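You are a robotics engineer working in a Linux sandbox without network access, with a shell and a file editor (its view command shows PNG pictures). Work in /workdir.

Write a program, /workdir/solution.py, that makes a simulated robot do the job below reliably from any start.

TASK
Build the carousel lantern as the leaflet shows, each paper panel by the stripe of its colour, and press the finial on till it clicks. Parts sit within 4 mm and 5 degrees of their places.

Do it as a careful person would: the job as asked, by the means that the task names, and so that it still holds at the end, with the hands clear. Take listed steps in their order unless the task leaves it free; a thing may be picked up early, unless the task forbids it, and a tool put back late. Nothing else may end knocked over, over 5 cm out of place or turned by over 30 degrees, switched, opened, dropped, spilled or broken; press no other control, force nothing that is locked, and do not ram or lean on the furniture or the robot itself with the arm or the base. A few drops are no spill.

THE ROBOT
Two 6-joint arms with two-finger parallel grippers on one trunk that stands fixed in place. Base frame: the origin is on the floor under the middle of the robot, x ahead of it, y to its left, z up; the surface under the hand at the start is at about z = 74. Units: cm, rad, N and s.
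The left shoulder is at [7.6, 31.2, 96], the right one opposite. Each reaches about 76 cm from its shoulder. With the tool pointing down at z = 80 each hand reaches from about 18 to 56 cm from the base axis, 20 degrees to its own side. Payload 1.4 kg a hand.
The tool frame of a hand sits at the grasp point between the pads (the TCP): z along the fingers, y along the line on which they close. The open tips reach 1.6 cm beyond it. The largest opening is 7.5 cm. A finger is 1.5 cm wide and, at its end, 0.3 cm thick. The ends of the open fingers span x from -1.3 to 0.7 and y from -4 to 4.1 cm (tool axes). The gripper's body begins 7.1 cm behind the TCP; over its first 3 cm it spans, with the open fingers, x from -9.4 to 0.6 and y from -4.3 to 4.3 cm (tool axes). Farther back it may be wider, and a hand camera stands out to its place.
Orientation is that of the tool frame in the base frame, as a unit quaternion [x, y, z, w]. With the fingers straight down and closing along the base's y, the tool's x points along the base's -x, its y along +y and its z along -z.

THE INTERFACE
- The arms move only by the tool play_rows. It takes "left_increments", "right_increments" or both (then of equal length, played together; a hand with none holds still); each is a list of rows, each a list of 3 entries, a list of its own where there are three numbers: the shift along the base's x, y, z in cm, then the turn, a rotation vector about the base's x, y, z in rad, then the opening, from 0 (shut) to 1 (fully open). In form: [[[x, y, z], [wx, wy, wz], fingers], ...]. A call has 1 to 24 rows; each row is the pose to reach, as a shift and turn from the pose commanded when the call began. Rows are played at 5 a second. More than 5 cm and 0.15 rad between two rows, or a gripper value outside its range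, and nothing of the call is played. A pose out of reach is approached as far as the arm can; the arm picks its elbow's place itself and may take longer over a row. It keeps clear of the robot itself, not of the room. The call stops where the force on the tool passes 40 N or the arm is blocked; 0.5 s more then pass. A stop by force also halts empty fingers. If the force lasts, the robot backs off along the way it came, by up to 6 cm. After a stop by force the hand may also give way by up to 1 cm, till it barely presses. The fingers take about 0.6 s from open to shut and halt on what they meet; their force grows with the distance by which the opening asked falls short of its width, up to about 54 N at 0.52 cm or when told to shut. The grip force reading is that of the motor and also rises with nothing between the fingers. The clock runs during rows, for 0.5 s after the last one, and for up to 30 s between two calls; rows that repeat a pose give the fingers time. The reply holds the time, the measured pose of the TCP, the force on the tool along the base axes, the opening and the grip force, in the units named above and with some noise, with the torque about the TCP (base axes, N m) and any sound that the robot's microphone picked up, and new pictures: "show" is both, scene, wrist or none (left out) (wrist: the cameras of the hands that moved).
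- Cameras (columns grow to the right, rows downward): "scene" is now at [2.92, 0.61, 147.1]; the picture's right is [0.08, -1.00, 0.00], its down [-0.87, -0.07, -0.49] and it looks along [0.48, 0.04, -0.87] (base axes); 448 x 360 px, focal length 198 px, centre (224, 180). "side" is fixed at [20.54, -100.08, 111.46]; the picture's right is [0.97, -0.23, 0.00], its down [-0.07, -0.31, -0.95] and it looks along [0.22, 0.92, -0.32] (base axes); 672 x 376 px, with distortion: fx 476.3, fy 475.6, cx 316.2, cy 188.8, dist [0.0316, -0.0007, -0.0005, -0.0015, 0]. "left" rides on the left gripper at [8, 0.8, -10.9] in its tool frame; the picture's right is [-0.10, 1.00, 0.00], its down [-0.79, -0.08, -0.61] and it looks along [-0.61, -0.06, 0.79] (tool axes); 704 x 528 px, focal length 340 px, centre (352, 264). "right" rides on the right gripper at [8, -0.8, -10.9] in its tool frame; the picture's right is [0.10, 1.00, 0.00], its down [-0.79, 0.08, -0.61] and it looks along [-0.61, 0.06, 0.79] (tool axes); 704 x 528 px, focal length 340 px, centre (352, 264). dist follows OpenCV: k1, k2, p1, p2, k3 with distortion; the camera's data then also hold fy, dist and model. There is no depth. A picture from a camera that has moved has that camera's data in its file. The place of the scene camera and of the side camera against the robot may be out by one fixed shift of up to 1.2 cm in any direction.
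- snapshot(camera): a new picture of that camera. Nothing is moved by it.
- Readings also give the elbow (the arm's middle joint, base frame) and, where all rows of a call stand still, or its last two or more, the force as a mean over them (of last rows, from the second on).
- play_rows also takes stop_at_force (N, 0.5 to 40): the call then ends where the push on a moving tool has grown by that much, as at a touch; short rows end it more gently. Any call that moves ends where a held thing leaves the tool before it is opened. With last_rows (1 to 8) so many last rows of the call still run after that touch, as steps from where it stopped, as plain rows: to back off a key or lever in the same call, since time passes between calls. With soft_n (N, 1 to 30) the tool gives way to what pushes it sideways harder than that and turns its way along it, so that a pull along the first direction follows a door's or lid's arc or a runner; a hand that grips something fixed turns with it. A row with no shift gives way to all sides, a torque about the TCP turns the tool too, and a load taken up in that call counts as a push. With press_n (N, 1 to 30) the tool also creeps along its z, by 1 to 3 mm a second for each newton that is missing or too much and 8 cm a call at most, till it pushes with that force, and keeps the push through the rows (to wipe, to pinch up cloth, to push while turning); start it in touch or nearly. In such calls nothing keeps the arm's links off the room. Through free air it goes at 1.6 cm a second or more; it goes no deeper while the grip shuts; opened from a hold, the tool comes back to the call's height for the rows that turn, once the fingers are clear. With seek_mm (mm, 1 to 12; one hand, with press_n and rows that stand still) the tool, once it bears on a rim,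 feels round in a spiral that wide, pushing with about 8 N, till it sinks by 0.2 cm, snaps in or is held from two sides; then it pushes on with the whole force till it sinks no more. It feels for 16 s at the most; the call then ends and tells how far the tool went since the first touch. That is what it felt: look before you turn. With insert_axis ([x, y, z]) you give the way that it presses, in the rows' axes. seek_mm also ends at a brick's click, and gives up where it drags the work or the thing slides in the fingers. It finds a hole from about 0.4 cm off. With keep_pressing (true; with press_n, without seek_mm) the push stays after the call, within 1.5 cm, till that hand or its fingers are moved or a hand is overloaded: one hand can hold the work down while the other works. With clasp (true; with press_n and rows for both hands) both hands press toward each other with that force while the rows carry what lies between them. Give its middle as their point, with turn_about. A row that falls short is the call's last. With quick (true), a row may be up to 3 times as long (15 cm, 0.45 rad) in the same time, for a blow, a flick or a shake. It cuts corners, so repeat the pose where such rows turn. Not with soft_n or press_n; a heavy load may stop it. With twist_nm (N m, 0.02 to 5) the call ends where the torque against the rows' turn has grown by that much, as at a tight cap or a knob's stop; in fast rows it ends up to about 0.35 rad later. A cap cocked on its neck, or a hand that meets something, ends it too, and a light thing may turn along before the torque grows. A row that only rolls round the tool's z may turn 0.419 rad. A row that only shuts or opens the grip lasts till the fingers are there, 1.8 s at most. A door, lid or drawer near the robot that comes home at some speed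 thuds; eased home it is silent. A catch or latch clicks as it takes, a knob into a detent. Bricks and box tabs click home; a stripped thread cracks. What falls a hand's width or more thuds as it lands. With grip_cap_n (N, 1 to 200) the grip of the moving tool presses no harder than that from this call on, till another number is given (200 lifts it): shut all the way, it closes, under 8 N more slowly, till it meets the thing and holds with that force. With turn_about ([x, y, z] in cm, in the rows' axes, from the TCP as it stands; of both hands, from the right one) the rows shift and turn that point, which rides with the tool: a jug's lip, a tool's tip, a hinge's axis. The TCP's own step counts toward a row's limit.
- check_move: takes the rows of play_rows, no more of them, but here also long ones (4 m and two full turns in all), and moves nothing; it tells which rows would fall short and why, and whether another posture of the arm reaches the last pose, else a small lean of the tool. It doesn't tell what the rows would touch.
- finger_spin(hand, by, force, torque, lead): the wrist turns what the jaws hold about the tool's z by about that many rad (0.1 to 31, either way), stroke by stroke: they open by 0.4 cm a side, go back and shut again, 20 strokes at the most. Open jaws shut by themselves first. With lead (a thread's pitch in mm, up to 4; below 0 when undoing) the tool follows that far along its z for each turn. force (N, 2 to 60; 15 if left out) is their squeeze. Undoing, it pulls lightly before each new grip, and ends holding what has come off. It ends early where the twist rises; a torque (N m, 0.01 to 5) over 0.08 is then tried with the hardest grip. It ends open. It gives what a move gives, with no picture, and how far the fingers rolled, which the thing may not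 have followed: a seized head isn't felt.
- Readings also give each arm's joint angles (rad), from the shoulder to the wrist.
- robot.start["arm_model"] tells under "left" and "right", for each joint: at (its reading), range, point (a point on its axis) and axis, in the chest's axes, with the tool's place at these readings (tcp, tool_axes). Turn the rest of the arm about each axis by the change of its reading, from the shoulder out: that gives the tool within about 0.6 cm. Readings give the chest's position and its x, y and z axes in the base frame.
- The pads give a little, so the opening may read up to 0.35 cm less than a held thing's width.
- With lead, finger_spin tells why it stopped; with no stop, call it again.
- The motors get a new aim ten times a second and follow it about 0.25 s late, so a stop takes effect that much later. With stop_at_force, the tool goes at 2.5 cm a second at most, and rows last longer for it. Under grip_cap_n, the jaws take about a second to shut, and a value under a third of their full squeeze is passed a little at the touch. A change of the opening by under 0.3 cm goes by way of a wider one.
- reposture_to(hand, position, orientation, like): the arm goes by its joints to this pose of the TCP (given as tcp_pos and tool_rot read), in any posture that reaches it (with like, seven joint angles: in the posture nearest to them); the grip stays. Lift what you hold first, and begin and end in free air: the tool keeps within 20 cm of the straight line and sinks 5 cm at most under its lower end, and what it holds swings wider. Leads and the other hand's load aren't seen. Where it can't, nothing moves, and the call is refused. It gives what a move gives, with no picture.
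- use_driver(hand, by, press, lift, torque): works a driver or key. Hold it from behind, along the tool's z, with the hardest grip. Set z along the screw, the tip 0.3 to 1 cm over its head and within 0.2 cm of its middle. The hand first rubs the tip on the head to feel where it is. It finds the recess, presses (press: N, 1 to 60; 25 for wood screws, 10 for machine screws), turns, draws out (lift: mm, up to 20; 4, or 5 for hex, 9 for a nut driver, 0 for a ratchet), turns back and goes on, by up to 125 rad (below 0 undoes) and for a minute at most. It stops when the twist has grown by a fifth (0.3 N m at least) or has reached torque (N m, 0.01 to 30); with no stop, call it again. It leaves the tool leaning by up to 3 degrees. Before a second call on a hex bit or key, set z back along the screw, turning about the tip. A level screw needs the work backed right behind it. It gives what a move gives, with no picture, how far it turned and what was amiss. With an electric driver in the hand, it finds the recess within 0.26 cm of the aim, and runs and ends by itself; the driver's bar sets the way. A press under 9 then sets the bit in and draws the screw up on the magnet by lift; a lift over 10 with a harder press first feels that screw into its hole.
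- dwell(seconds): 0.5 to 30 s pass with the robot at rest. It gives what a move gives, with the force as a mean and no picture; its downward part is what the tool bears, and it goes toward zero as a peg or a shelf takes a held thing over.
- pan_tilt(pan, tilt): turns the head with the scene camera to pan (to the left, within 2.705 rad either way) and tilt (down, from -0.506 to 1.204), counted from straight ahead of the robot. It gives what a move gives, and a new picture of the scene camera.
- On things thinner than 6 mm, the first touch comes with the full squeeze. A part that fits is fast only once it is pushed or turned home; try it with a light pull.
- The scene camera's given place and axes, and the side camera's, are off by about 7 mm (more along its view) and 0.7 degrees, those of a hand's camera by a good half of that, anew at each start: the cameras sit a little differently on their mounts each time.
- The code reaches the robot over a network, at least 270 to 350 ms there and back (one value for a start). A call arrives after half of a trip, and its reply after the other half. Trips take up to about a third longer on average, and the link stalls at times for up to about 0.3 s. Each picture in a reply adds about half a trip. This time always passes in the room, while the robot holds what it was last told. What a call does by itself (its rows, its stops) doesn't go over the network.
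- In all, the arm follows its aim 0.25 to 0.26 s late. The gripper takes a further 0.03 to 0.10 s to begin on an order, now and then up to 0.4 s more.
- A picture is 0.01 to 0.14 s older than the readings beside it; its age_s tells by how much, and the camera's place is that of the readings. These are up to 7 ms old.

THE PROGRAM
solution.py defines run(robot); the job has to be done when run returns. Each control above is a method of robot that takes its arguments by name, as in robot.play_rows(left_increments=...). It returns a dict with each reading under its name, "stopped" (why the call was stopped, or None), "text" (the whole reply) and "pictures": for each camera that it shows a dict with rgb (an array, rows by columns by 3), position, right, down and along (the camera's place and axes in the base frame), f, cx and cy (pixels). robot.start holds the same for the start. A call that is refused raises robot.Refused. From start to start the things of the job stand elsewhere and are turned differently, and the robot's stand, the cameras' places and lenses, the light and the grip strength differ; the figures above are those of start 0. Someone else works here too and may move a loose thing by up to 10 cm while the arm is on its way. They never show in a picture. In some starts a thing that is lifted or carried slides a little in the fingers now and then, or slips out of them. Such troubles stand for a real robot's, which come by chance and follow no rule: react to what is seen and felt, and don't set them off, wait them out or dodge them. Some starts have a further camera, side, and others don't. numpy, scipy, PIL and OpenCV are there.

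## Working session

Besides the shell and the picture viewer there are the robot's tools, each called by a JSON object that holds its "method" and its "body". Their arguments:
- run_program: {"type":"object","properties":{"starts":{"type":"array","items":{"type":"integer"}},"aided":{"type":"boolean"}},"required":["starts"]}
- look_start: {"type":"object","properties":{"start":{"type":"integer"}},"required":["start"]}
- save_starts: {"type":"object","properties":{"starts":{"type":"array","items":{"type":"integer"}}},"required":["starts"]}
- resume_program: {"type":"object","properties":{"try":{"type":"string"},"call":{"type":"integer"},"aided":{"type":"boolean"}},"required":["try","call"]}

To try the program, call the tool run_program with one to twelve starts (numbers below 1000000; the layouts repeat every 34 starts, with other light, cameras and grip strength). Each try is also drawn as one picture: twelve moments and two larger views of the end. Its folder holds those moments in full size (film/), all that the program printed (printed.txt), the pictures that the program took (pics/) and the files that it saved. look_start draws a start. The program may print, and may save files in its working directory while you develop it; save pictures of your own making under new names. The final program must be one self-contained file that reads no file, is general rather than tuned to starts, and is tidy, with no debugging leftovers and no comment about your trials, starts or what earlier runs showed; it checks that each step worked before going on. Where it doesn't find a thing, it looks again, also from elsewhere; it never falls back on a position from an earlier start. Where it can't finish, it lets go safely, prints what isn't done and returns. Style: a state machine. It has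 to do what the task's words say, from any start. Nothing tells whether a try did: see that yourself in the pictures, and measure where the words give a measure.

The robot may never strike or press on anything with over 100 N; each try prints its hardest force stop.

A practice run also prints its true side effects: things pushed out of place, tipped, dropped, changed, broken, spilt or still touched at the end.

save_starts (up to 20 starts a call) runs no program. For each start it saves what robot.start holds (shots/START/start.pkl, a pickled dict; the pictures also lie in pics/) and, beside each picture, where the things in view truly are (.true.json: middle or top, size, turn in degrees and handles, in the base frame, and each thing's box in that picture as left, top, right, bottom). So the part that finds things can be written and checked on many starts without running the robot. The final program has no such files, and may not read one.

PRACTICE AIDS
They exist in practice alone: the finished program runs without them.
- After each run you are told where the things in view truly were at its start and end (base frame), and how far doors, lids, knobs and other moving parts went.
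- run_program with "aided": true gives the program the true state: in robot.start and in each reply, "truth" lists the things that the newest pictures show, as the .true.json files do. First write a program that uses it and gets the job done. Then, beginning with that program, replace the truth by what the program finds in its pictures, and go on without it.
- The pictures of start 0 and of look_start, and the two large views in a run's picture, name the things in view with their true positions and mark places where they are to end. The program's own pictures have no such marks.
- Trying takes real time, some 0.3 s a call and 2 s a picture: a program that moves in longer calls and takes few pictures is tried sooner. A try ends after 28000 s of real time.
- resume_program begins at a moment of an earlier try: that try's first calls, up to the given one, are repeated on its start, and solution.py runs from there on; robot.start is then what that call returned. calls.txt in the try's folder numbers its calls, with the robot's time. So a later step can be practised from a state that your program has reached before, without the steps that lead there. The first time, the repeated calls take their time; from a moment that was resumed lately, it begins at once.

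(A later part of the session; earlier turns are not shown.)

```bash
cd /workdir; cat src/vision.py src/arm.py
```

```text
# ---------------------------------------------------------------- pictures

def tone_match(hsv, tone):
    """How well (0 to 1) colours fit tones, given as rows of TONE_TABLE."""
    off = np.abs((hsv[..., 0] - tone[..., 0] + 180.0) % 360.0 - 180.0)
    fit = np.minimum((tone[..., 1] - off) / 6.0,
                     np.minimum(hsv[..., 1] - tone[..., 2], hsv[..., 2] - tone[..., 4]) / 0.1)
    fit = np.minimum(fit, np.minimum(tone[..., 3] - hsv[..., 1], tone[..., 5] - hsv[..., 2]) / 0.1)
    return np.clip(fit + 0.5, 0.0, 1.0)


def open_ended(table):
    table = table.copy()
    table[:, [2, 4]] -= table[:, [2, 4]] <= 0.0
    table[:, [3, 5]] += table[:, [3, 5]] >= 1.0
    return table


TONE_LIMITS = open_ended(TONE_TABLE)


def sample(image, uv, border=0.0):
    uv = uv.astype(np.float32)
    return cv2.remap(image, uv[..., 0], uv[..., 1], cv2.INTER_LINEAR, borderValue=border)


def camera_pose(data):
    axes = np.array([data["right"], data["down"], data["along"]], float).T
    return pose(data["position"], Rotation.from_matrix(axes).as_matrix())


class Picture:
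    """A picture, and the finding and measuring of things in it."""

    def __init__(self, world, camera, data, grey_part):
        self.world, self.camera = world, camera
        self.focal, self.centre = data["f"], np.array([data["cx"] - 0.5, data["cy"] - 0.5])
        rgb = np.asarray(data["rgb"], np.float32) / 255.0
        self.size = np.array(rgb.shape[1::-1])
        grey = self.project(apply(inv(camera.pose()), grey_part))
        cast = np.median(sample(rgb, np.clip(grey, 1, self.size - 2)[None])[0], 0) + 0.02
        burnt = np.clip((rgb.min(2, keepdims=True) - 0.85) / 0.1, 0.0, 1.0)
        self.rgb = rgb * (burnt + (1 - burnt) * np.clip(cast[1] / cast, 0.87, 1.15) ** 0.8).astype(np.float32)
        self.hsv = cv2.cvtColor(self.rgb, cv2.COLOR_RGB2HSV)
        self.maps = {}

    def project(self, points):
        return points[..., :2] / np.maximum(points[..., 2:], 0.5) * self.focal + self.centre

    def inside(self, uv, border=4):
        return ((uv > border) & (uv < self.size - 1 - border)).all(-1)

    def tone_map(self, tone, blur):
        key = (tone, round(blur, 1))
        if key not in self.maps:
            if (tone, 0) not in self.maps:
                self.maps[tone, 0] = tone_match(self.hsv, TONE_LIMITS[tone])
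            self.maps[key] = cv2.GaussianBlur(self.maps[tone, 0], (0, 0), max(blur, 0.3))
        return self.maps[key]

    def hidden(self, points, body):
        """Which of these points of a body the arms or other things hide."""
        eye = self.camera.pose()[:3, 3]
        others = Solids([(b.shape, b.pose()) for b in self.world.things() if b is not body])
        return others.hide(points, eye, 0.04) | self.behind_arms(points)

    def behind_arms(self, points):
        eye = self.camera.pose()[:3, 3]
        balls = np.vstack([arm.balls() for arm in self.world.arms])
        return balls_hide(balls[np.linalg.norm(balls[:, :3] - eye, axis=1) > balls[:, 3] + 2.5], points, eye, 0.15)

    # ---- the search by colour

    def colour_score(self, spots, poses, blur):
        """For many poses of a body in the camera's frame: how well its spots' colours fit (up to 1)."""
        uv = self.project(spots[:, :3] @ poses[:, :3, :3].transpose(0, 2, 1) + poses[:, None, :3, 3])
        score = np.zeros(len(poses))
        for tone in np.unique(spots[:, 3]).astype(int):
            some = spots[:, 3] == tone
            for k in range(0, len(poses), 30000):
                score[k:k + 30000] += sample(self.tone_map(tone, blur), uv[k:k + 30000, some], 0.1) @ spots[some, 4]
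        return score / np.maximum(spots[:, 4], 0.0).sum()

    def colour_fit(self, spots, seen, doubt):
        """The best fit by colour near a pose in the camera's frame, and its score."""
        root = np.linalg.cholesky(doubt)
        g = np.eye(3)[:2] @ seen[:3, :3] * self.focal / max(seen[2, 3], 5.0)
        rows = np.vstack([np.hstack([np.tile(v, (len(spots), 1)), np.cross(spots[:, :3], v)]) for v in g]) @ root
        spread = rows.T @ rows / len(rows)
        width = max(math.sqrt(np.trace(spread)) / 2, 1.0)
        tries = RANDOM.normal(size=(1500, 6)) * 1.3
        while True:
            twists = tries @ root.T
            poses = np.tile(np.eye(4), (len(tries), 1, 1))
            poses[:, :3, :3] = Rotation.from_rotvec(twists[:, 3:]).as_matrix()
            poses[:, :3, 3] = twists[:, :3] + np.cross(twists[:, 3:], twists[:, :3]) / 2
            poses = seen @ poses
            score = self.colour_score(spots, poses, min(width / 2, 6.0) if width > 1.0 else 0.5)
            order = np.argsort(0.004 * np.square(tries).sum(1) - score)
            if width <= 1.0:
                return poses[order[0]], float(score[order[0]])
            width /= 1.4
            jitter = np.linalg.cholesky(np.linalg.inv(4 * np.eye(6) + 3 * spread / width ** 2))
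            tries = np.repeat(tries[order[:25]], 24, 0) + RANDOM.normal(size=(600, 6)) @ jitter.T

    # ---- the measuring by edges

    def outline(self, body, seen):
        """The body's edge points that are in sight when it has this pose in the camera's frame."""
        eye = inv(seen)[:3, 3]
        edges = body.shape.edges(eye)
        points = apply(seen, edges[:, :3])
        edges = edges[self.inside(self.project(points)) & (points[:, 2] > 3.0)]
        edges = edges[~Solids([(body.shape, np.eye(4))]).hide(edges[:, :3], eye, -0.015)]
        return Outline(self, edges[~self.hidden(apply(self.camera.pose() @ seen, edges[:, :3]), body)], seen)

    def locate(self, body, least=0.5, reach=40.0):
        """Measures a body near where it is thought to be and updates the world with it.

        Gives the share of its outline that was found, or None where too little of it is in sight.
        """
        prior = inv(self.camera.pose()) @ body.pose()
        doubt = self.world.doubt(self.camera, body)
        seen, search = prior, doubt
        outline = self.outline(body, seen)
        if outline.length() < 25.0:
            return None
        if outline.spread(search) > reach / 3 and len(body.shape.spots):
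            spots = body.shape.spots[~self.behind_arms(apply(body.pose(), body.shape.spots[:, :3]))]
            if np.maximum(spots[:, 4], 0.0).sum() > 3.0:
                seen = self.colour_fit(spots, seen, doubt)[0]
                search = np.linalg.inv(np.linalg.inv(doubt) + outline.stiffness() / 3.0 ** 2)
                outline = self.outline(body, seen)
        for _ in range(2):
            if outline.length() >= 25.0 and outline.spread(search) > 1.0:
                seen = seen @ screw(outline.best_shift(search, reach))
                search = np.linalg.inv(np.linalg.inv(search) + outline.stiffness() / 1.0 ** 2)
                outline = self.outline(body, seen)
        if outline.length() < 25.0:
            return None
        firmness = np.linalg.inv(doubt)
        for width in (1.6, 1.2, 0.9, 0.7):
            information, pull, _ = outline.match(width)
            seen = seen @ screw(np.linalg.solve(information + firmness, pull + firmness @ unscrew(inv(seen) @ prior)))
            outline = Outline(self, outline.edges, seen)
        information, pull, found = outline.match(0.7)
        if found >= least:
            self.world.measure(self.camera, body, seen, information, pull)
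        return found


class Outline:
    """Edge points as a picture shows them, and how they would move with the body."""

    def __init__(self, picture, edges, seen):
        self.picture, self.edges = picture, edges
        R, points = seen[:3, :3], apply(seen, edges[:, :3])
        self.uv = picture.project(points)
        along = (picture.project(points + 0.01 * edges[:, 3:6] @ R.T) - self.uv) * 100.0
        self.step = np.linalg.norm(along, axis=1) + 1e-9
        self.along = along / self.step[:, None]
        self.normal = self.along[:, ::-1] * [-1.0, 1.0]
        inward = picture.project(points + 0.01 * edges[:, 6:9] @ R.T) - self.uv
        self.normal *= np.where((inward * self.normal).sum(1) < 0.0, -1.0, 1.0)[:, None]
        tilt = -(self.normal * points[:, :2]).sum(1) / points[:, 2]
        g = np.column_stack([self.normal, tilt]) @ R * (picture.focal / points[:, 2:])
        self.rows = np.hstack([g, np.cross(edges[:, :3], g)])
        self.number = edges[:, 10].astype(int)
        self.weight = np.minimum(self.step, 5.0) / np.maximum(self.crowd(), 1.0) ** 3

    def crowd(self):
        """More than 1 for points that lie too near to another edge to be told from it."""
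        crowd = np.ones(len(self.uv))
        if len(self.uv):
            i, j = cKDTree(self.uv).query_pairs(5.0, output_type="ndarray").T
            close = ((self.number[i] != self.number[j]) & (np.abs((self.along[i] * self.along[j]).sum(1)) > 0.9)
                     & (np.abs(((self.uv[i] - self.uv[j]) * self.normal[i]).sum(1)) < 2.2))
            crowd[i[close]] = crowd[j[close]] = 2.0
        return crowd

    def length(self):
        return float(self.weight.sum())

    def stiffness(self):
        return (self.rows.T * self.weight) @ self.rows / self.length()

    def spread(self, doubt):
        return math.sqrt(np.percentile(((self.rows @ doubt) * self.rows).sum(1), 90))

    def profiles(self, reach, step, some=slice(None)):
        """Across each edge point: offsets, the contrast there, and how much it looks like this edge."""
        pad = int(round(2.0 / step))
        count = int(math.ceil(reach / step))
        offsets = np.arange(-count - pad, count + pad + 1) * step
        uv = self.uv[some, None] + offsets[:, None] * self.normal[some, None]
        colours = sum(sample(self.picture.rgb, uv + shift * self.along[some, None]) for shift in (-1.2, 0, 1.2)) / 3
        rise = colours[:, pad + 1:len(offsets) - pad + 1] - colours[:, pad - 1:-pad - 1]
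        contrast = np.linalg.norm(rise, axis=2) / (2 * step) * self.picture.inside(uv[:, pad:-pad], 1)
        tone = tone_match(cv2.cvtColor(colours[:, 2 * pad:], cv2.COLOR_RGB2HSV),
                          TONE_LIMITS[self.edges[some, 9].astype(int), None])
        peak = contrast >= cv2.dilate(contrast, np.ones((1, 3), np.uint8))
        return offsets[pad:-pad], contrast, peak * contrast / (contrast + 0.03) * (0.3 + 0.7 * tone)

    def best_shift(self, doubt, reach):
        """The twist within this doubt that lays the outline best on the picture's edges."""
        some = np.unique(np.searchsorted(np.cumsum(self.weight), (np.arange(220) + 0.5) * self.length() / 220))
        root = np.linalg.cholesky(doubt)
        rows = self.rows[some] @ root
        width = min(self.spread(doubt), reach / 3)
        offsets, _, likeness = self.profiles(3.5 * width + 2.0, 1.0, some)
        likeness = np.square(likeness).astype(np.float32)
        spread = rows.T @ rows / len(rows)
        tries = np.vstack([np.zeros(6), RANDOM.normal(size=(2500, 6)) * 1.2])
        width = max(width / 2.5, 0.8)
        while True:
            span = int(2 * width) + 1
            padded = np.pad(likeness, ((0, 0), (span, span)))
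            table = np.max([padded[:, k:k + len(offsets)] * math.exp(-0.5 * ((k - span) / width) ** 2)
                            for k in range(2 * span + 1)], 0)
            at = np.clip(np.rint(tries @ rows.T - offsets[0]).astype(int), 0, len(offsets) - 1)
            score = table[np.arange(len(rows)), at].mean(1) - 0.004 * np.square(tries).sum(1)
            best = tries[np.argsort(-score)[:30]]
            if width <= 0.6:
                return root @ best[0]
            width /= 1.35
            jitter = np.linalg.cholesky(np.linalg.inv(4 * np.eye(6) + 2 * spread / width ** 2))
            tries = np.vstack([best, np.repeat(best, 25, 0) + RANDOM.normal(size=(750, 6)) @ jitter.T])

    def match(self, width):
        """What the nearest edges in the picture tell of the pose, and the share of points that have one."""
        offsets, contrast, likeness = self.profiles(2.5 * width + 0.5, 0.5)
        at = (likeness * np.exp(-0.5 * (offsets / (1.5 * width)) ** 2))[:, 1:-1].argmax(1) + 1
        k = np.arange(len(at))
        a, b, c = contrast[k, at - 1], contrast[k, at], contrast[k, at + 1]
        self.miss = offsets[at] + np.clip(0.25 * (a - c) / np.minimum(a - 2 * b + c, -1e-6), -0.3, 0.3)
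        self.sure = np.clip((likeness[k, at] - 0.1) / 0.3, 0.0, 1.0)
        weight = self.weight * self.sure / (1 + (self.miss / (0.6 * width)) ** 2) ** 2 / (4.0 * 0.35 ** 2)
        rows = np.column_stack([self.rows, self.miss])
        shared = np.zeros((self.number.max() + 1, 7))
        np.add.at(shared, self.number, rows * weight[:, None])
        total = (rows.T * weight) @ rows - (shared.T / (np.bincount(self.number, weight) + 1 / 0.25 ** 2)) @ shared
        found = float(self.weight @ (self.sure * (np.abs(self.miss) < 0.9))) / self.length()
        return total[:6, :6], total[:6, 6], found


# ---------------------------------------------------------------- one arm

OPEN = 7.5
BACKLASH = np.array([3.6, 1.4, 0.4, 0.4, 1.9, 1.0]) * 1e-3
FRICTION = np.array([7.0, 21.0, 16.0, 14.0, 10.0, 9.0]) * 1e-3      # how far a joint trails its aim
JERK = np.array([1.8, 2.0, 2.5, 2.5, 2.5, 2.2]) * 1e-3              # how far it is off after a small step
SAG = np.array([0.9, 1.1, 4.5, 13.0]) * 1e-3
SLACK = 2e-3


def finger_balls():
    """Balls that fill a finger whose pad is the plane y = 0."""
    rows = []
    for z, radius in ((1.38, 0.22), (0.95, 0.22), (0.5, 0.25), (0.0, 0.25), (-0.5, 0.28), (-1.1, 0.35),
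                      (-1.8, 0.5), (-2.7, 0.7), (-3.8, 0.95), (-5.0, 1.1), (-6.1, 1.15)):
        far = np.interp(z, (-5.1, -4.1, -1.8, 0.0, 1.6), (-9.5, -6.3, -3.2, -1.5, -0.6)) + radius
        count = int((0.7 - radius - far) / (1.5 * radius)) + 2
        rows += [(x, radius, z, radius) for x in np.linspace(far, 0.7 - radius, count)]
    return np.array(rows)


FINGER_BALLS = finger_balls()
PALM_BALLS = np.array([(x, y, -8.4, 1.5) for x in (-0.9, -3.2, -5.6, -7.9) for y in (-3.2, -1.1, 1.1, 3.2)]
                      + [(-4.4, 0, -11.5, 3.2), (-4.4, 0, -14.5, 3.1), (-4.4, 0, -17.5, 3.1)]
                      + [(x, 0, -13.2 + 0.1 * x, 0.9) for x in (0.0, 1.7, 3.4, 5.1)])


def gravity_torques(hand, q):
    _, p, axes = chain(hand, q)
    centres = np.array([(p[1] + p[2]) / 2, (p[2] + p[3]) / 2, (p[3] + p[4]) / 2, p[4] - 5.3 * axes[5]])
    weights = np.array([1.5, 1.0, 0.45, 1.2]) * 0.0981
    levers = [weights[j - 1:] @ (centres[j - 1:] - p[j]) for j in range(1, 5)]
    return np.array([lever[0] * axis[1] - lever[1] * axis[0] for lever, axis in zip(levers, axes[1:])])


def moved_balls(T, balls):
    return np.column_stack([apply(T, balls[:, :3]), balls[:, 3]])


class Arm:
    """What an arm's readings mean, and how to aim it so that it truly arrives."""

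    def __init__(self, rig, hand):
        self.rig, self.world, self.hand = rig, rig.world, hand
        self.world.arms.append(self)
        self.mount = Body(self.world, hand + " mount")
        self.world.put(self.mount, pose(shoulder(hand)), [1.5, 1.5, 1.0, 0.007, 0.007, 0.0])
        self.slots = self.world.reserve(self, 22)
        self.errors = np.concatenate([np.zeros(6), SAG, BACKLASH, np.zeros(6)])
        sigma = np.concatenate([[0.025, 0.025, 0.025, 0.05, 0.04, 0.05], 0.4 * SAG + 4e-4,
                                0.25 * BACKLASH + 2e-4, [SLACK] * 6])
        self.world.covariance[self.slots, self.slots] = np.diag(sigma ** 2)
        self.camera = Body(self.world, hand + " camera")
        self.world.put(self.camera, camera_mount(hand), [0.25, 0.25, 0.6, 0.008, 0.008, 0.008], self)
        self.read = self.joints_in(rig.robot.start)
        self.aim = self.read.copy()
        self.play, self.lean = np.zeros(6), np.zeros(6)
        self.lag = np.column_stack([[0, -0.004, 0, 0, 0, 0], FRICTION])
        self.lag_doubt = np.array([np.diag([0.3 * f, 0.25 * f]) ** 2 for f in FRICTION])
        self.grip, self.opening, self.held = OPEN, OPEN, None
        self.refresh()
        self.world.measure(None, self, self.tool, np.diag([1.5, 1.5, 1.5, 0, 0, 0]), np.zeros(6))

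    # ---- as a node of the world

    def basis(self, q, play):
        G = np.zeros((6, 22))
        G[:, :6] = G[:, 16:] = np.eye(6)
        G[1:5, 6:10] = np.diag(gravity_torques(self.hand, q))
        G[:, 10:16] = -np.diag(play)
        return G

    def refresh(self):
        G = self.basis(self.read, self.play)
        self.joints = self.read + G @ self.errors
        self.offset = self.mount.local @ pose(-shoulder(self.hand))
        self.tool, points, axes = self.chain(self.joints)
        self.twists = np.vstack([np.cross(points, axes).T, axes.T]) @ G

    def chain(self, q):
        T, points, axes = chain(self.hand, q)
        return self.offset @ T, apply(self.offset, points), axes @ self.offset[:3, :3].T

    def tool_at(self, q):
        return self.offset @ forward(self.hand, q)

    def joints_for(self, tool):
        return inverse(self.hand, inv(self.offset) @ tool)

    def pose(self):
        return self.tool

    def jacobian(self):
        J = self.mount.jacobian()
        J[:, self.slots] = self.twists
        return J

    def correct(self, step):
        self.errors += step[self.slots]
        self.refresh()

    def hand_balls(self, opening):
        fingers = [(FINGER_BALLS + [0, opening / 2, 0, 0]) * [1, side, 1, 1] for side in (-1, 1)]
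        return np.vstack(fingers + [PALM_BALLS, [8.3, 0.8 * SIDE[self.hand], -12.2, 2.0]])

    def balls(self, q=None, local=None):
        """Balls that fill the arm, and those given in the tool's frame, with these joints."""
        T, p, axes = self.chain(self.joints if q is None else q)
        links = [(*(p[1] + share * (p[2] - p[1])), 4.5) for share in (0.5, 0.75, 1.0)]
        links += [(*(p[3] + share * (p[2] + 5.0 * UP - p[3])), 4.2) for share in (0.0, 0.2, 0.4, 0.6, 0.8, 1.0)]
        links.append((*(p[4] + 7.0 * axes[4] + 0.3 * (p[3] - p[4])), 4.6))
        return np.vstack([moved_balls(T, self.hand_balls(self.opening) if local is None else local), links])

    # ---- readings

    def joints_in(self, reply):
        """The joints as read, from all that a reply tells of them."""
        q = joints_from_reading(self.hand, reply[self.hand + "_joint angles"])
        T = forward(self.hand, q)
        turn = Rotation.from_quat(reply[self.hand + "_tool_rot"]).as_matrix()
        miss = np.concatenate([reply[self.hand + "_tcp_pos"] - T[:3, 3], rotvec(turn @ T[:3, :3].T)])
        trust = np.repeat([1 / 0.015, 1 / 0.0014], 3)
        J = jacobian(self.hand, q) * trust[:, None]
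        return q + np.linalg.solve(J.T @ J + np.eye(6) / 0.0012 ** 2, J.T @ (miss * trust))

    def note(self, read, play=None):
        """Takes in a new reading; what the model cannot explain fades as the arm moves on."""
        change = read - self.read
        self.play = np.clip(self.play + change / BACKLASH, -1, 1) if play is None else play
        keep = math.exp(-np.abs(change).max() / 0.3)
        slack = slice(self.slots.stop - 6, self.slots.stop)
        P = self.world.covariance
        P[slack] *= keep
        P[:, slack] *= keep
        P[slack, slack] += np.diag((1 - keep ** 2) * SLACK ** 2 + np.minimum(0.15 * np.abs(change), 5e-4) ** 2)
        self.errors[16:] *= keep
        self.read = read
        self.refresh()

    def learn_lag(self, moved):
        for j in np.flatnonzero(moved):
            h, P = np.array([1.0, self.lean[j]]), self.lag_doubt[j]
            gain = P @ h / (h @ P @ h + JERK[j] ** 2)
            miss = self.aim[j] - self.read[j] - h @ self.lag[j]
            self.lag[j] += gain * np.clip(miss, -FRICTION[j], FRICTION[j])
            self.lag_doubt[j] = P - np.outer(gain, h @ P)

    def lose_aim(self):
        """After a stop the robot holds where it is, which is known only to within the friction."""
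        self.aim = self.read.copy()
        self.lag_doubt[:, 0, 0] += FRICTION ** 2

    # ---- moving

    def send(self, aims, **options):
        """Plays rows that aim at these joints; false if the arm was stopped or fell short."""
        for k in range(0, len(aims), 24):
            start = forward(self.hand, self.aim)
            poses = [forward(self.hand, q) for q in aims[k:k + 24]]
            rows = [[(T[:3, 3] - start[:3, 3]).tolist(), rotvec(T[:3, :3] @ start[:3, :3].T).tolist(),
                     self.grip / OPEN] for T in poses]
            reply = self.rig.call("play_rows", **{self.hand + "_increments": rows}, **options)
            self.aim = aims[k:k + 24][-1].copy()
            self.reply = reply
            if reply["stopped"] or np.abs(self.aim - self.joints_in(reply)).max() > 0.25:
                self.note(self.joints_in(reply))
                self.lose_aim()
                return False
        return True

    def in_steps(self, aims):
        """The same aims, with rows put in between where one would be too long."""
        rows, last = [], self.aim
        for q in aims:
            A, B = forward(self.hand, last), forward(self.hand, q)
            count = int(max(distance(A, B) / 4.8, angle(A, B) / 0.144)) + 1
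            rows += [last + (q - last) * (k + 1) / count for k in range(count)]
            last = q
        return rows

    def follow(self, path, rest=1, free=True):
        """Takes the true joints along a path, a row for each point, leading each joint by its friction."""
        aims, last, play = [], self.joints, self.play.copy()
        edge, stretch = last.copy(), np.zeros(6)
        for q in path:
            going = np.abs(q - edge) > 0.0015
            lean = np.where(going, np.sign(q - edge), self.lean)
            stretch = np.where(lean == self.lean, stretch, 0.0) + np.abs(q - last)
            edge = np.where(going, q, edge)
            play, self.lean, last = np.where(going, lean, play), lean, q
            aims.append(q - self.basis(q, play) @ self.errors + self.lag[:, 0] + self.lag[:, 1] * lean)
        before = self.read
        if not self.send(self.in_steps(aims) + [aims[-1]] * rest):
            return False
        read = self.joints_in(self.reply)
        self.note(read, np.where(stretch > 0.012, play, np.clip(self.play + (read - before) / BACKLASH, -1, 1)))
        self.lag_doubt += np.diag([1.0, 0.5]) * (FRICTION[:, None, None] * 0.25) ** 2 * np.abs(read - before).max()
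        if free:
            self.learn_lag(stretch > 0.012)
        return True

    def line(self, goal, step=1.0, start=None):
        """The joints along a straight way of the tool, or None if it leaves the arm's reach."""
        start = self.tool if start is None else start
        count = int(max(distance(start, goal) / step, angle(start, goal) / (0.04 * step))) + 1
        path = [self.joints_for(between(start, goal, (k + 1) / count)) for k in range(count)]
        return path if min(map(joint_margin, path)) > 0.0 else None

    def glide(self, goal, step=1.0, **options):
        path = self.line(goal, step)
        return path is not None and self.follow(path, **options)

    def nudge(self, change, free=True):
        """Moves some joints by small steps, and eases the push on the others so that they stay."""
        moving = np.abs(change) > 1e-5
        lean = np.where(moving, np.sign(change), self.lean)
        aim = self.read + change + BACKLASH * (lean - self.play) + self.lag[:, 0] + self.lag[:, 1] * lean
        further = self.aim + lean * np.minimum(np.abs(change), 0.002)
        aim = np.where((lean == self.lean) & ((further - aim) * lean > 0), further, aim)
        ease = 0.6 * self.lag[:, 1]
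        calm = self.read + self.lag[:, 0] + np.clip(self.aim - self.read - self.lag[:, 0], -ease, ease)
        self.lean = lean
        aim = np.where(moving, aim, calm)
        if not self.send(self.in_steps([(self.aim + aim) / 2, aim]) + [aim]):
            return False
        self.note(self.joints_in(self.reply))
        if free:
            self.learn_lag(moving)
        return True

    def miss(self, point, goal, tolerance):
        """How far a frame that rides on the tool is from its goal, and what each joint does about it."""
        here = self.tool @ point
        weigh = np.kron(np.eye(2), goal[:3, :3].T) / np.asarray(tolerance, float)[:, None]
        J = jacobian(self.hand, self.joints)
        J[:3] -= hat(here[:3, 3] - self.tool[:3, 3]) @ J[3:]
        return weigh @ np.concatenate([goal[:3, 3] - here[:3, 3], rotvec(goal[:3, :3] @ here[:3, :3].T)]), weigh @ J

    def settle(self, point, goal, tolerance, tries=8):
        """Steps the joints that help most until the frame is within the tolerance (in the goal's axes)."""
        for _ in range(tries):
            error, J = self.miss(point, goal, tolerance)
            if error @ error <= 1.0:
                return True
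            best = None
            for used in itertools.product((0.0, 1.0), repeat=6):
                A = J * used
                change = np.linalg.solve(A.T @ A + np.eye(6) / 0.06 ** 2, A.T @ error)
                risk = np.square(A).sum(0) @ (JERK ** 2 + np.square(0.1 * change))
                cost = np.square(error - A @ change).sum() + risk + np.square(change / 0.06).sum()
                if any(used) and (best is None or cost < best[0]):
                    best = cost, change
            if not self.nudge(best[1]):
                return False
        error, _ = self.miss(point, goal, tolerance)
        return error @ error <= 1.0

    def fingers(self, width, force=None):
        """Opens or shuts the grip to this width, with the arm at rest."""
        self.grip = min(width, OPEN)
        options = {} if force is None else {"grip_cap_n": force}
        if self.send([self.aim] * (4 if width == 0.0 else 2), **options):
            self.note(self.joints_in(self.reply))


class Rig:
    """The robot with its two arms and its cameras."""

    def __init__(self, robot):
        self.robot, self.world = robot, World()
        self.arms = [Arm(self, hand) for hand in HANDS]
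        self.head = Body(self.world, "scene camera")
        self.heard = ""

    def call(self, name, **arguments):
        reply = getattr(self.robot, name)(**arguments)
        self.heard += " ".join(line for line in reply["text"].splitlines() if "click" in line)
        for arm in self.arms:
            arm.opening = float(reply[arm.hand + "_opening"])
            if arm.hand + "_increments" not in arguments:
                read = arm.joints_in(reply)
                if distance(forward(arm.hand, read), forward(arm.hand, arm.read)) > 0.06:
                    arm.note(read)
        return reply

    def other(self, arm):
        return self.arms[1 - self.arms.index(arm)]

    def look(self, arm):
        data = self.robot.snapshot(camera=arm.hand)["pictures"][arm.hand]
        read = inverse(arm.hand, camera_pose(data) @ inv(camera_mount(arm.hand)))
        if read is not None and np.abs(read - arm.read).max() < 0.05:
            arm.note(read)
        rail = [(0.3, y, z) for y in np.linspace(-3, 3, 13) for z in (-7.6, -8.2, -8.8)]
        return Picture(self.world, arm.camera, data, apply(arm.tool, rail))

    def look_from_above(self):
        data = self.robot.snapshot(camera="scene")["pictures"]["scene"]
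        self.world.put(self.head, camera_pose(data), [0.5, 0.5, 0.8, 0.012, 0.012, 0.012])
        slab = [(x, y, 86.0) for x in range(6, 15, 2) for y in range(-16, 17, 4)]
        return Picture(self.world, self.head, data, np.array(slab))
```

```bash
cd /workdir; cat src/plan.py src/parts.py src/truth.py src/debug.py
```

```text
# ---------------------------------------------------------------- keeping clear of things

SAFE = 1.3


def shape_balls(shape):
    """Balls that roughly fill a shape's solids."""
    rows = []
    for *centre, hx, hy, hz, is_round in shape.solids:
        half = np.array([hx, hy, hz])
        radius = max(half.min(), 0.2)
        spans = np.maximum(half - radius, 0.0)
        steps = [np.linspace(-s, s, int(math.ceil(2 * s / max(1.4 * radius, 1.2) - 0.01)) + 1) for s in spans]
        points = np.array(list(itertools.product(*steps)))
        if is_round:
            points[:, :2] *= np.minimum(1.0, spans[0] / (np.hypot(*points[:, :2].T) + 1e-9))[:, None]
        rows.append(np.column_stack([points + centre, np.full(len(points), radius)]))
    return np.vstack(rows)


class Room:
    """The room that one arm has, with a given opening of its grip and what it carries."""

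    def __init__(self, arm, opening=None, load=None, ignore=(), partner=None, extra=()):
        self.arm = arm
        things = [b for b in arm.world.things() if not b.rides_on(arm) and b not in ignore]
        self.solids = Solids([(b.shape, b.pose()) for b in things] + list(extra))
        self.local = arm.hand_balls(arm.opening if opening is None else opening)
        self.local[:, 3] += np.clip(-0.07 * self.local[:, 2], 0.0, 0.5)
        if load is not None:
            self.local = np.vstack([self.local, moved_balls(load[1], shape_balls(load[0]))])
        self.partner = arm.rig.other(arm).balls() if partner is None else partner

    @classmethod
    def now(cls, arm, **options):
        return cls(arm, load=None if arm.held is None else (arm.held.shape, arm.held.local), **options)

    def gap(self, q):
        if joint_margin(q) < 0.02:
            return -9.0
        balls = self.arm.balls(q, self.local)
        gap = self.solids.gap(balls)
        if len(self.partner):
            apart = cdist(balls[:, :3], self.partner[:, :3]) - balls[:, 3:] - self.partner[:, 3]
            gap = min(gap, float(apart.min()) - 1.2)
        return gap

    def gap_at(self, *tools):
        return min(self.gap(self.arm.joints_for(T)) for T in tools)

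    @staticmethod
    def span(a, b):
        """At most how far anything on the arm travels between two postures."""
        return float(np.linalg.norm((b - a) * [55, 55, 50, 36, 30, 16]))

    def is_free(self, a, b, ends):
        length, done = self.span(a, b), 0.0
        while done < length:
            q = a + (b - a) * done / length
            need = min([SAFE] + [gap - 0.15 + 0.12 * self.span(q, end) for end, gap in ends])
            gap = self.gap(q)
            if gap < need:
                return False
            done += max(1.0, gap - 0.5)
        return True

    def route(self, start, goal):
        """Postures to go by in straight joint moves (two random trees that meet), or None."""
        ends = [(q, min(self.gap(q), SAFE)) for q in (start, goal)]
        if self.is_free(start, goal, ends):
            return [start, goal]
        trees = [[[start]], [[goal]]]
        for attempt in range(500):
            grown, waiting = trees[attempt % 2], trees[1 - attempt % 2]
            if attempt < 6:
                branch = grown[0]
                T = self.arm.tool_at(branch[0])
                q = self.arm.joints_for(shifted(T, (5 * UP, -6 * T[:3, 2], 10 * UP)[attempt // 2]))
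            else:
                branch = grown[RANDOM.integers(len(grown))]
                q = branch[-1] + RANDOM.normal(size=6) * [0.2, 0.2, 0.25, 0.3, 0.25, 0.4] * RANDOM.uniform(0.2, 1.3)
            if self.gap(q) > min(SAFE, ends[attempt % 2][1]) and self.is_free(branch[-1], q, ends):
                grown.append(branch + [q])
                for far in sorted(waiting, key=lambda b: self.span(b[-1], q))[:3]:
                    if self.is_free(q, far[-1], ends):
                        way = grown[-1] + far[::-1]
                        return self.shortened(way[::-1] if attempt % 2 else way, ends)
        return None

    def shortened(self, way, ends):
        for _ in range(3):
            k = 1
            while k < len(way) - 1:
                nearer = (way[k - 1] + 2 * way[k] + way[k + 1]) / 4
                if self.is_free(way[k - 1], way[k + 1], ends):
                    del way[k]
                    continue
                if self.is_free(way[k - 1], nearer, ends) and self.is_free(nearer, way[k + 1], ends):
                    way[k] = nearer
                k += 1
        return way

    def paced(self, way):
        """A point for each row along a route: slower near things, at corners and at the ends."""
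        path = []
        for a, b in zip(way, way[1:]):
            A, B = self.arm.tool_at(a), self.arm.tool_at(b)
            length = max(distance(A, B), 0.6 * self.span(a, b), 32 * angle(A, B), 1e-3)
            done = 0.0
            while done < length:
                room = self.gap(a + (b - a) * done / length)
                done += min(4.3, 1.2 + 1.2 * max(room, 0.0), 1.5 + done, 0.8 + 0.55 * (length - done))
                path.append(a + (b - a) * min(done / length, 1.0))
        return path


def viewpoint(hand, target, reach, azimuth, slant, offside):
    """The tool pose whose camera sees the target from this far, this much off the fingers' direction."""
    ray = np.array([math.sin(slant) * math.cos(azimuth), math.sin(slant) * math.sin(azimuth), -math.cos(slant)])
    R = down(azimuth, slant - offside)
    return pose(target - reach * ray - R @ camera_mount(hand)[:3, 3], R)


def strain(q):
    """A cost for postures near the joints' ends or with the arm stretched out."""
    margin = joint_margin(q)
    return math.inf if margin < 0.05 else 6.0 * max(0.0, 0.3 - margin) ** 2 / 0.09


def share_in_sight(arm, q, points, solids, partner):
    """The share of these points that the arm's camera would see from this posture."""
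    camera = arm.tool_at(q) @ arm.camera.local
    seen, eye = apply(inv(camera), points), camera[:3, 3]
    balls = np.vstack([arm.balls(q), partner])
    balls = balls[np.linalg.norm(balls[:, :3] - eye, axis=1) > balls[:, 3] + 2.5]
    framed = (np.abs(seen[:, :2]) < seen[:, 2:] * [0.95, 0.7]).all(1)
    return float(np.mean(framed & ~balls_hide(balls, points, eye, 0.4) & ~solids.hide(points, eye, 0.0)))


def best_view(arm, points, reach, wish, through=(), partner=None, extra=()):
    """A free posture from which the camera sees these points; `wish` prices its azimuth and slant."""
    room = Room.now(arm, partner=partner, extra=extra)
    solids = Solids([(b.shape, b.pose()) for b in arm.world.things() if b not in through])
    options = []
    for azimuth, slant in itertools.product(np.arange(-180, 180, 15) * DEGREE, np.arange(12, 85, 9) * DEGREE):
        price = wish(azimuth, slant)
        for scale, offside in itertools.product((0.85, 1.0, 1.2, 1.45, 1.8), (8, 22, 36)) if price < 12 else ():
            q = arm.joints_for(viewpoint(arm.hand, points.mean(0), scale * reach, azimuth, slant, offside * DEGREE))
            if strain(q) < math.inf:
                options.append((price + strain(q) + 3 * abs(math.log(scale)) + 0.01 * room.span(q, arm.joints), q))
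    best, best_cost = None, math.inf
    for cost, q in sorted(options, key=lambda option: option[0]):
        if cost >= best_cost:
            break
        if room.gap(q) > SAFE + 0.4:
            cost += 8 * (1 - share_in_sight(arm, q, points, solids, room.partner))
            if cost < best_cost:
                best, best_cost = q, cost
    return best


def liking(azimuth=None, slant=45 * DEGREE, weight=1.0):
    """A wish for views from about this direction."""
    def price(a, s):
        off = 0.0 if azimuth is None else wrap(a - azimuth)
        return weight * (np.square(off / 0.5) + np.square((s - slant) / 0.3))
    return price


# ---------------------------------------------------------------- the parts, and how they may be held

BACK_OFF = 4.0
NOBODY = np.zeros((0, 4))


class Grip:
    """A tool pose in a part's frame that puts the pads, this far beyond the TCP, on a point."""

    def __init__(self, point, yaw, pitch, depth, cost=0.0):
        R = down(yaw * DEGREE, pitch * DEGREE)
        self.pose, self.cost = pose(np.array(point, float) - depth * R[:, 2], R), cost


class Part(Body):
    """A piece of the lantern. It goes `entry` deep into its place and must be lifted by `lift` to come free."""

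    sides, width, spare, force = 24, 1.0, 2.4, 35
    lift, entry = 2.0, 1.0

    def __init__(self, kit, name, shape):
        super().__init__(kit.world, name, shape)
        self.kit = kit
        self.turns = [pose(turn=rot_z(2 * math.pi * k / self.sides)) for k in range(self.sides)]
        body = Solids([(shape, np.eye(4))])
        hand = kit.rig.arms[0].hand_balls(self.width + self.spare)
        self.grips = [g for g in self.ways_to_hold() if body.gap(moved_balls(g.pose, hand)) > 0.25]

    def ways_to_hold(self):
        raise NotImplementedError

    def places(self):
        """The poses in which the part may end."""
        raise NotImplementedError


class Light(Part):
    width, spare, force, entry = 3.6, 2.0, 25, WELL_DEPTH

    def ways_to_hold(self):
        return [Grip((0, 0, 1.15 + 0.004 * pitch), 0, pitch, 1.2, abs(pitch - 20) / 20) for pitch in (0, 15, 28, 38, 46)]

    def places(self):
        wells = [self.kit.base.pose() @ pose((0, y, -WELL_DEPTH)) for y in (-WELL, WELL)]
        others = [light.pose() for light in self.kit.lights if light is not self and light.local is not None]
        return [well for well in wells if all(distance(well, T) > 2.5 for T in others)]


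class Spindle(Part):
    width, lift, entry = 1.6, TENON + 1.0, TENON

    def ways_to_hold(self):
        return [Grip((0, 0, 1.9), 0, pitch, 0.6, abs(pitch - 28) / 20) for pitch in (15, 28, 38, 46)]

    def places(self):
        return [self.kit.base.pose()]


class Carousel(Part):
    width, lift, entry = 1.4, 4.5, 2.0

    def ways_to_hold(self):
        return [Grip((0, 0, 1.3), 0, pitch, 0.9, abs(pitch - 15) / 20) for pitch in (0, 15, 28, 38, 46)]

    def places(self):
        return [self.kit.base.pose() @ pose((0, 0, SPINDLE_HEIGHT))]


class Post(Part):
    sides, width, spare, lift, entry = 1, 1.8, 2.0, TENON + 1.0, TENON

    def ways_to_hold(self):
        return [Grip((0, 0, z), yaw, pitch, 0.3, z / 5 + abs(pitch - 28) / 25) for yaw in (0, 90, 180, 270)
                for z in (4, 6.5, 9, 11.5) for pitch in (-30, -15, 0, 15, 28, 40, 52, 65)]

    def places(self):
        sockets = [self.kit.base.pose() @ pose(turn=rot_z(k * QUARTER)) @ pose((-SOCKET, SOCKET, 0)) for k in range(4)]
        return [T for T in sockets if all(distance(T, post.pose()) > 2.5 for post in self.kit.posts if post is not self)]


class Panel(Part):
    sides, width, spare, lift, entry = 2, 0.35, 2.4, 3.6, POST_HEIGHT

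    def ways_to_hold(self):
        return [Grip((0, y, PANEL_HEIGHT - 0.7), 90, pitch, 0.8, abs(y) / 4 + abs(pitch - 15) / 40)
                for y in (-4.5, -2.2, 0, 2.2, 4.5) for pitch in (-45, -30, -15, 0, 15, 30, 45, 55, 65, 75)]

    def places(self):
        side = STRIPES.index(self.name) * QUARTER
        return [self.kit.base.pose() @ pose(turn=rot_z(side)) @ pose((SOCKET, 0, 0))]


class Frame(Part):
    sides, width, spare, force, lift, entry = 4, 1.8, 2.4, 54, 2.5, 1.3

    def ways_to_hold(self):
        return [Grip((x, 0, 0.62 + 0.003 * pitch), 0, pitch, 1.25, abs(pitch - 10) / 20)
                for x in (-3.1, 2.4) for pitch in (0, 12, 24, 36)]

    def places(self):
        return [self.kit.base.pose() @ pose((0, 0, POST_HEIGHT))]


class Finial(Part):
    width, spare, force, entry = 2.8, 2.0, 54, 1.0

    def ways_to_hold(self):
        return [Grip((0, 0, 2.05), 0, pitch, 0.8, abs(pitch - 10) / 20) for pitch in range(-75, 91, 15)]

    def places(self):
        return [self.kit.base.pose() @ pose((0, 0, POST_HEIGHT + FRAME_THICKNESS))]


class Kit:
    """All things on the table."""

    def __init__(self, rig):
        self.rig, self.world = rig, rig.world
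        self.trunk = Body(self.world, "trunk", trunk_shape())
        self.world.put(self.trunk, np.eye(4), np.zeros(6))
        self.table = Body(self.world, "table", table_shape())
        self.leaflet = Body(self.world, "leaflet", leaflet_shape())
        self.base = Body(self.world, "base", base_shape())
        self.rack = Body(self.world, "rack", rack_shape())
        self.tray = Body(self.world, "tray", tray_shape())
        self.lights = [Light(self, "tea light %d" % k, light_shape()) for k in (1, 2)]
        self.spindle = Spindle(self, "spindle", spindle_shape())
        self.carousel = Carousel(self, "carousel", carousel_shape())
        self.posts = [Post(self, "post %d" % k, post_shape()) for k in (1, 2, 3, 4)]
        self.panels = [Panel(self, colour, panel_shape(colour)) for colour in STRIPES]
        self.frame = Frame(self, "frame", frame_shape())
        self.finial = Finial(self, "finial", finial_shape())


# ---------------------------------------------------------------- choosing hands and grips

def effort(room, *tools):
    """A cost for having the tool at all these poses; infinite where it cannot be."""
    joints = [room.arm.joints_for(T) for T in tools]
    cost = max(strain(q) for q in joints)
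    for q in joints if cost < math.inf else ():
        gap = room.gap(q)
        if gap < 0.05:
            return math.inf
        cost += 1.5 * max(0.0, 0.8 - gap)
    return cost


def backed_off(tool, by=BACK_OFF):
    return tool @ pose((0, 0, -by))


def picks(arm, part):
    """For each grip that the arm can take the part with: its cost and the tool's pose in the part's frame."""
    room = Room(arm, part.width + part.spare, ignore=[part], partner=NOBODY)
    found = {}
    for grip in part.grips:
        for turn in part.turns:
            tool = part.pose() @ turn @ grip.pose
            cost = effort(room, tool, backed_off(tool), shifted(tool, part.lift * UP))
            if cost < math.inf:
                found.setdefault(grip, []).append((cost + grip.cost, turn @ grip.pose))
    return found


def placings(arm, part, holds, places):
    """For each way of holding: the least cost of putting the part in one of these places, and its pose there."""
    room = Room(arm, part.width + part.spare / 2, ignore=[part], partner=NOBODY)
    found = []
    for hold in holds:
        options = []
        for goal in (place @ turn for place in places for turn in part.turns):
            tool = goal @ hold
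            options.append((effort(room, tool, backed_off(tool, 2.5), shifted(tool, (part.entry + 1.8) * UP)), goal))
        found.append(min(options, key=lambda option: option[0]))
    return found

def kit_from_truth(rig,things):
    kit=Kit(rig);w=rig.world;g=lambda n:[t for t in things if t['name']==n];flat=[.1,.1,.005,1e-4,1e-4,.01]
    P=lambda t,z,dy=90:pose([*t['centre'][:2],z],rot_z((t['yaw']+dy)*DEGREE))
    w.put(kit.base,P(g('lantern base')[0],BASE_TOP),flat)
    ps=sorted(g('grooved post'),key=lambda t:t['centre'][0]);sp=g('bamboo spindle')[0];R=P(ps[0],BOARD_TOP);R=P(dict(sp,yaw=ps[0]['yaw']),BOARD_TOP)@pose([-8.7,11.5,0]);w.put(kit.rack,R,flat)
    tx,ty=round((R[0,3]-1.5)/5)*5+21,round((R[1,3]+.5)/5)*5-32
    w.put(kit.table,pose([tx,ty,74]),[.3,.3,0,0,0,.003]);w.put(kit.leaflet,pose([tx+2,ty+3,74],rot_y(.49)),[1,1,0,0,0,.03])
    for k,x in enumerate(RACK_SLOTS):
        w.put(kit.posts[k],pose([x,BAR_Y,2.05]),[.04,.04,.03,.004,.004,.02],kit.rack)
        w.put(kit.panels[STRIPES.index(RACK_ORDER[k])],pose([x,8.5,0]),[.08,.1,.02,.002,.03,.01],kit.rack)
    w.put(kit.spindle,pose([8.7,-11.5,2.1]),[.04,.04,.05,.005,.005,.001],kit.rack)
    for b,t in zip(kit.lights,g('tea light')): w.put(b,P(t,t['centre'][2]-.9),[.2,.2,.1,.003+t['tilt']*.012,.003+t['tilt']*.012,.001])
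    for t in g('carp carousel'): w.put(kit.carousel,P(t,t['centre'][2]+.67),[.2,.2,.3,.06,.06,.001])
    for t in g('top frame'): w.put(kit.frame,P(t,t['centre'][2]-.9),[.2,.2,.2,.04,.04,.02])
    for t in g('lotus finial'): w.put(kit.finial,P(t,t['centre'][2]-2) if t['tilt']<45 else pose(t['centre'],rot_z(t['yaw']*DEGREE)@rot_y(1.4))@pose([0,0,-2]),[.2,.2,.1,.005,.005,.001])
    tr=[t for t in g('bamboo board') if t['centre'][1]<0];w.put(kit.tray,P(tr[0],BOARD_TOP) if tr else pose([tx-19.5,ty-31,BOARD_TOP]),[.5,.5,.01,1e-4,1e-4,.03])
    return kit

def overlay(pic,bodies,sc=2,crop=None,text='',flip=True):
    im=cv2.resize((np.clip(pic.rgb[:,:,::-1],0,1)*255).astype(np.uint8),None,fx=sc,fy=sc,interpolation=cv2.INTER_CUBIC)
    U=[]
    for b in bodies:
        o=pic.outline(b,inv(pic.camera.pose())@b.pose())
        if len(o.uv)==0: continue
        o.match(.7);U.append(o.uv)
        for (u,v),m,s,w,st in zip((o.uv+.5)*sc,o.miss,o.sure,o.weight,o.step):
            c=(255,255,255) if w<.5*min(st,5) else (255,255,0) if abs(m)<.9 and s>.5 else (255,0,255)
            im[int(v):int(v)+(2 if sc>2 else 1),int(u):int(u)+2]=c
    if crop=='auto' and U:
        U=np.vstack(U);lo=np.maximum(U.min(0)-15,0).astype(int);hi=(U.max(0)+15).astype(int);crop=(*lo,*hi)
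    if crop is not None and crop!='auto': im=im[int(crop[1]*sc):int(crop[3]*sc),int(crop[0]*sc):int(crop[2]*sc)]
    if flip: im=im[::-1,::-1]
    im=np.ascontiguousarray(im);cv2.putText(im,text,(3,12),0,.45,(0,255,255),1)
    return im
def tile(ims,out,W=1800):
    rows=[[]];w=0
    for i in ims:
        if w+i.shape[1]>W and rows[-1]: rows.append([]);w=0
        rows[-1].append(i);w+=i.shape[1]
    R=[]
    for r in rows:
        H=max(i.shape[0] for i in r);R.append(np.hstack([cv2.copyMakeBorder(i,0,H-i.shape[0],0,2,0) for i in r]))
    W=max(r.shape[1] for r in R);cv2.imwrite(out,np.vstack([cv2.copyMakeBorder(r,0,2,0,W-r.shape[1],0) for r in R]))
def from_truth(world,things):
    B={};g=lambda n:[t for t in things if t['name']==n]
    def mk(name,shape,T,sig,parent=None):
        b=B[name]=Body(world,name,shape);world.put(b,T,sig,parent);return b
    P=lambda t,z,dy=90:pose([*t['centre'][:2],z],rot_z((t['yaw']+dy)*DEGREE))
    mk('base',base_shape(),P(g('lantern base')[0],BASE_TOP),[.1,.1,.005,1e-4,1e-4,.01])
    sp=g('bamboo spindle')[0];R=P(sp,BOARD_TOP)@pose([-8.7,11.5,0])
    rack=mk('rack',rack_shape(),R,[.3,.3,.02,1e-3,1e-3,.02])
    for k in range(4):
        mk(f'post{k}',post_shape(),pose([-8.7+5.8*k,BAR_Y,2.05]),[.04,.04,.03,.004,.004,.02],rack)
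        mk(RACK_ORDER[k],panel_shape(RACK_ORDER[k]),pose([-8.7+5.8*k,8.5,0]),[.08,.1,.02,.002,.03,.01],rack)
    mk('spindle',spindle_shape(),pose([8.7,-11.5,2.0]),[.04,.04,.1,.005,.005,.001],rack)
    for k,t in enumerate(g('tea light')): mk(f'light{k}',light_shape(),P(t,t['centre'][2]-.9),[.2,.2,.1,.003+t['tilt']*.012,.003+t['tilt']*.012,.001])
    for t in g('carp carousel'): mk('carousel',carousel_shape(),P(t,t['centre'][2]+.9),[.2,.2,.3,.06,.06,.001])
    for t in g('top frame'): mk('frame',frame_shape(),P(t,75.7),[.2,.2,.2,.04,.04,.02])
    for t in g('lotus finial'): mk('finial',finial_shape(),P(t,t['centre'][2]-2),[.2,.2,.1,.005,.005,.001])
    return B
import pickle as _pk, os as _os
_LOG=open('log.txt','a')
_T=[0.0];_N=[0]
def log(*a):
    with np.printoptions(precision=2,suppress=True,linewidth=200):
        print('%5.0f'%_T[0],*[('%.2f'%x if isinstance(x,float) else x) for x in a],file=_LOG,flush=True)
def dump_state(rig):
    w=rig.world
    return dict(P=w.covariance.astype('f8'),arms=[dict(errors=a.errors.copy(),read=a.read,play=a.play,opening=a.opening,aim=a.aim,lag=a.lag.copy(),lean=a.lean,grip=a.grip,held=a.held and a.held.name) for a in rig.arms],
        bodies=[(n.name,None if n.parent is None else getattr(n.parent,'name',None) or n.parent.hand,n.local,n.slots.start) for n in w.nodes if isinstance(n,Body)])
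def instrument(robot):
    class Spy:
        Refused=getattr(robot,'Refused',Exception);start=robot.start;rig=None;calls=0
        def __getattr__(s,name):
            def f(**k):
                r=getattr(robot,name)(**k);s.calls+=1
                if 't' in r: _T[0]=r['t']
                if name=='snapshot': s.data=r['pictures'][k['camera']];s.cam=k['camera'];s.truth=r.get('truth')
                else:
                    ex=[l for l in r['text'].split('\n') if l and not l.startswith(('left_','right_','chest','head','t:','right joints','left joints'))]
                    if ex or r.get('stopped'): log('NOTE call',s.calls,name,ex,r.get('stopped'))
                return r
            return f
    spy=Spy();init=Picture.__init__;loc=Picture.locate
    def pinit(self,world,*a):
        init(self,world,*a);_N[0]+=1;self.n=_N[0]
        cv2.imwrite('p%03d.png'%self.n,np.asarray(spy.data['rgb'])[:,:,::-1])
        _pk.dump(dict(cam=spy.cam,data={k:v for k,v in spy.data.items() if k!='rgb'},state=dump_state(world.arms[0].rig),call=spy.calls,truth=spy.truth),open('p%03d.pkl'%self.n,'wb'))
        log('PIC',self.n,spy.cam,'call',spy.calls)
    def ploc(self,body,*a,**k):
        M=inv(self.camera.pose())@body.pose();f=loc(self,body,*a,**k);d=unscrew(inv(M)@inv(self.camera.pose())@body.pose())
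        if f is not None: log('    see',body.name,f,'mm',10*d[:3],'deg',np.degrees(d[3:]))
        return f
    Picture.__init__=pinit;Picture.locate=ploc
    return spy
```

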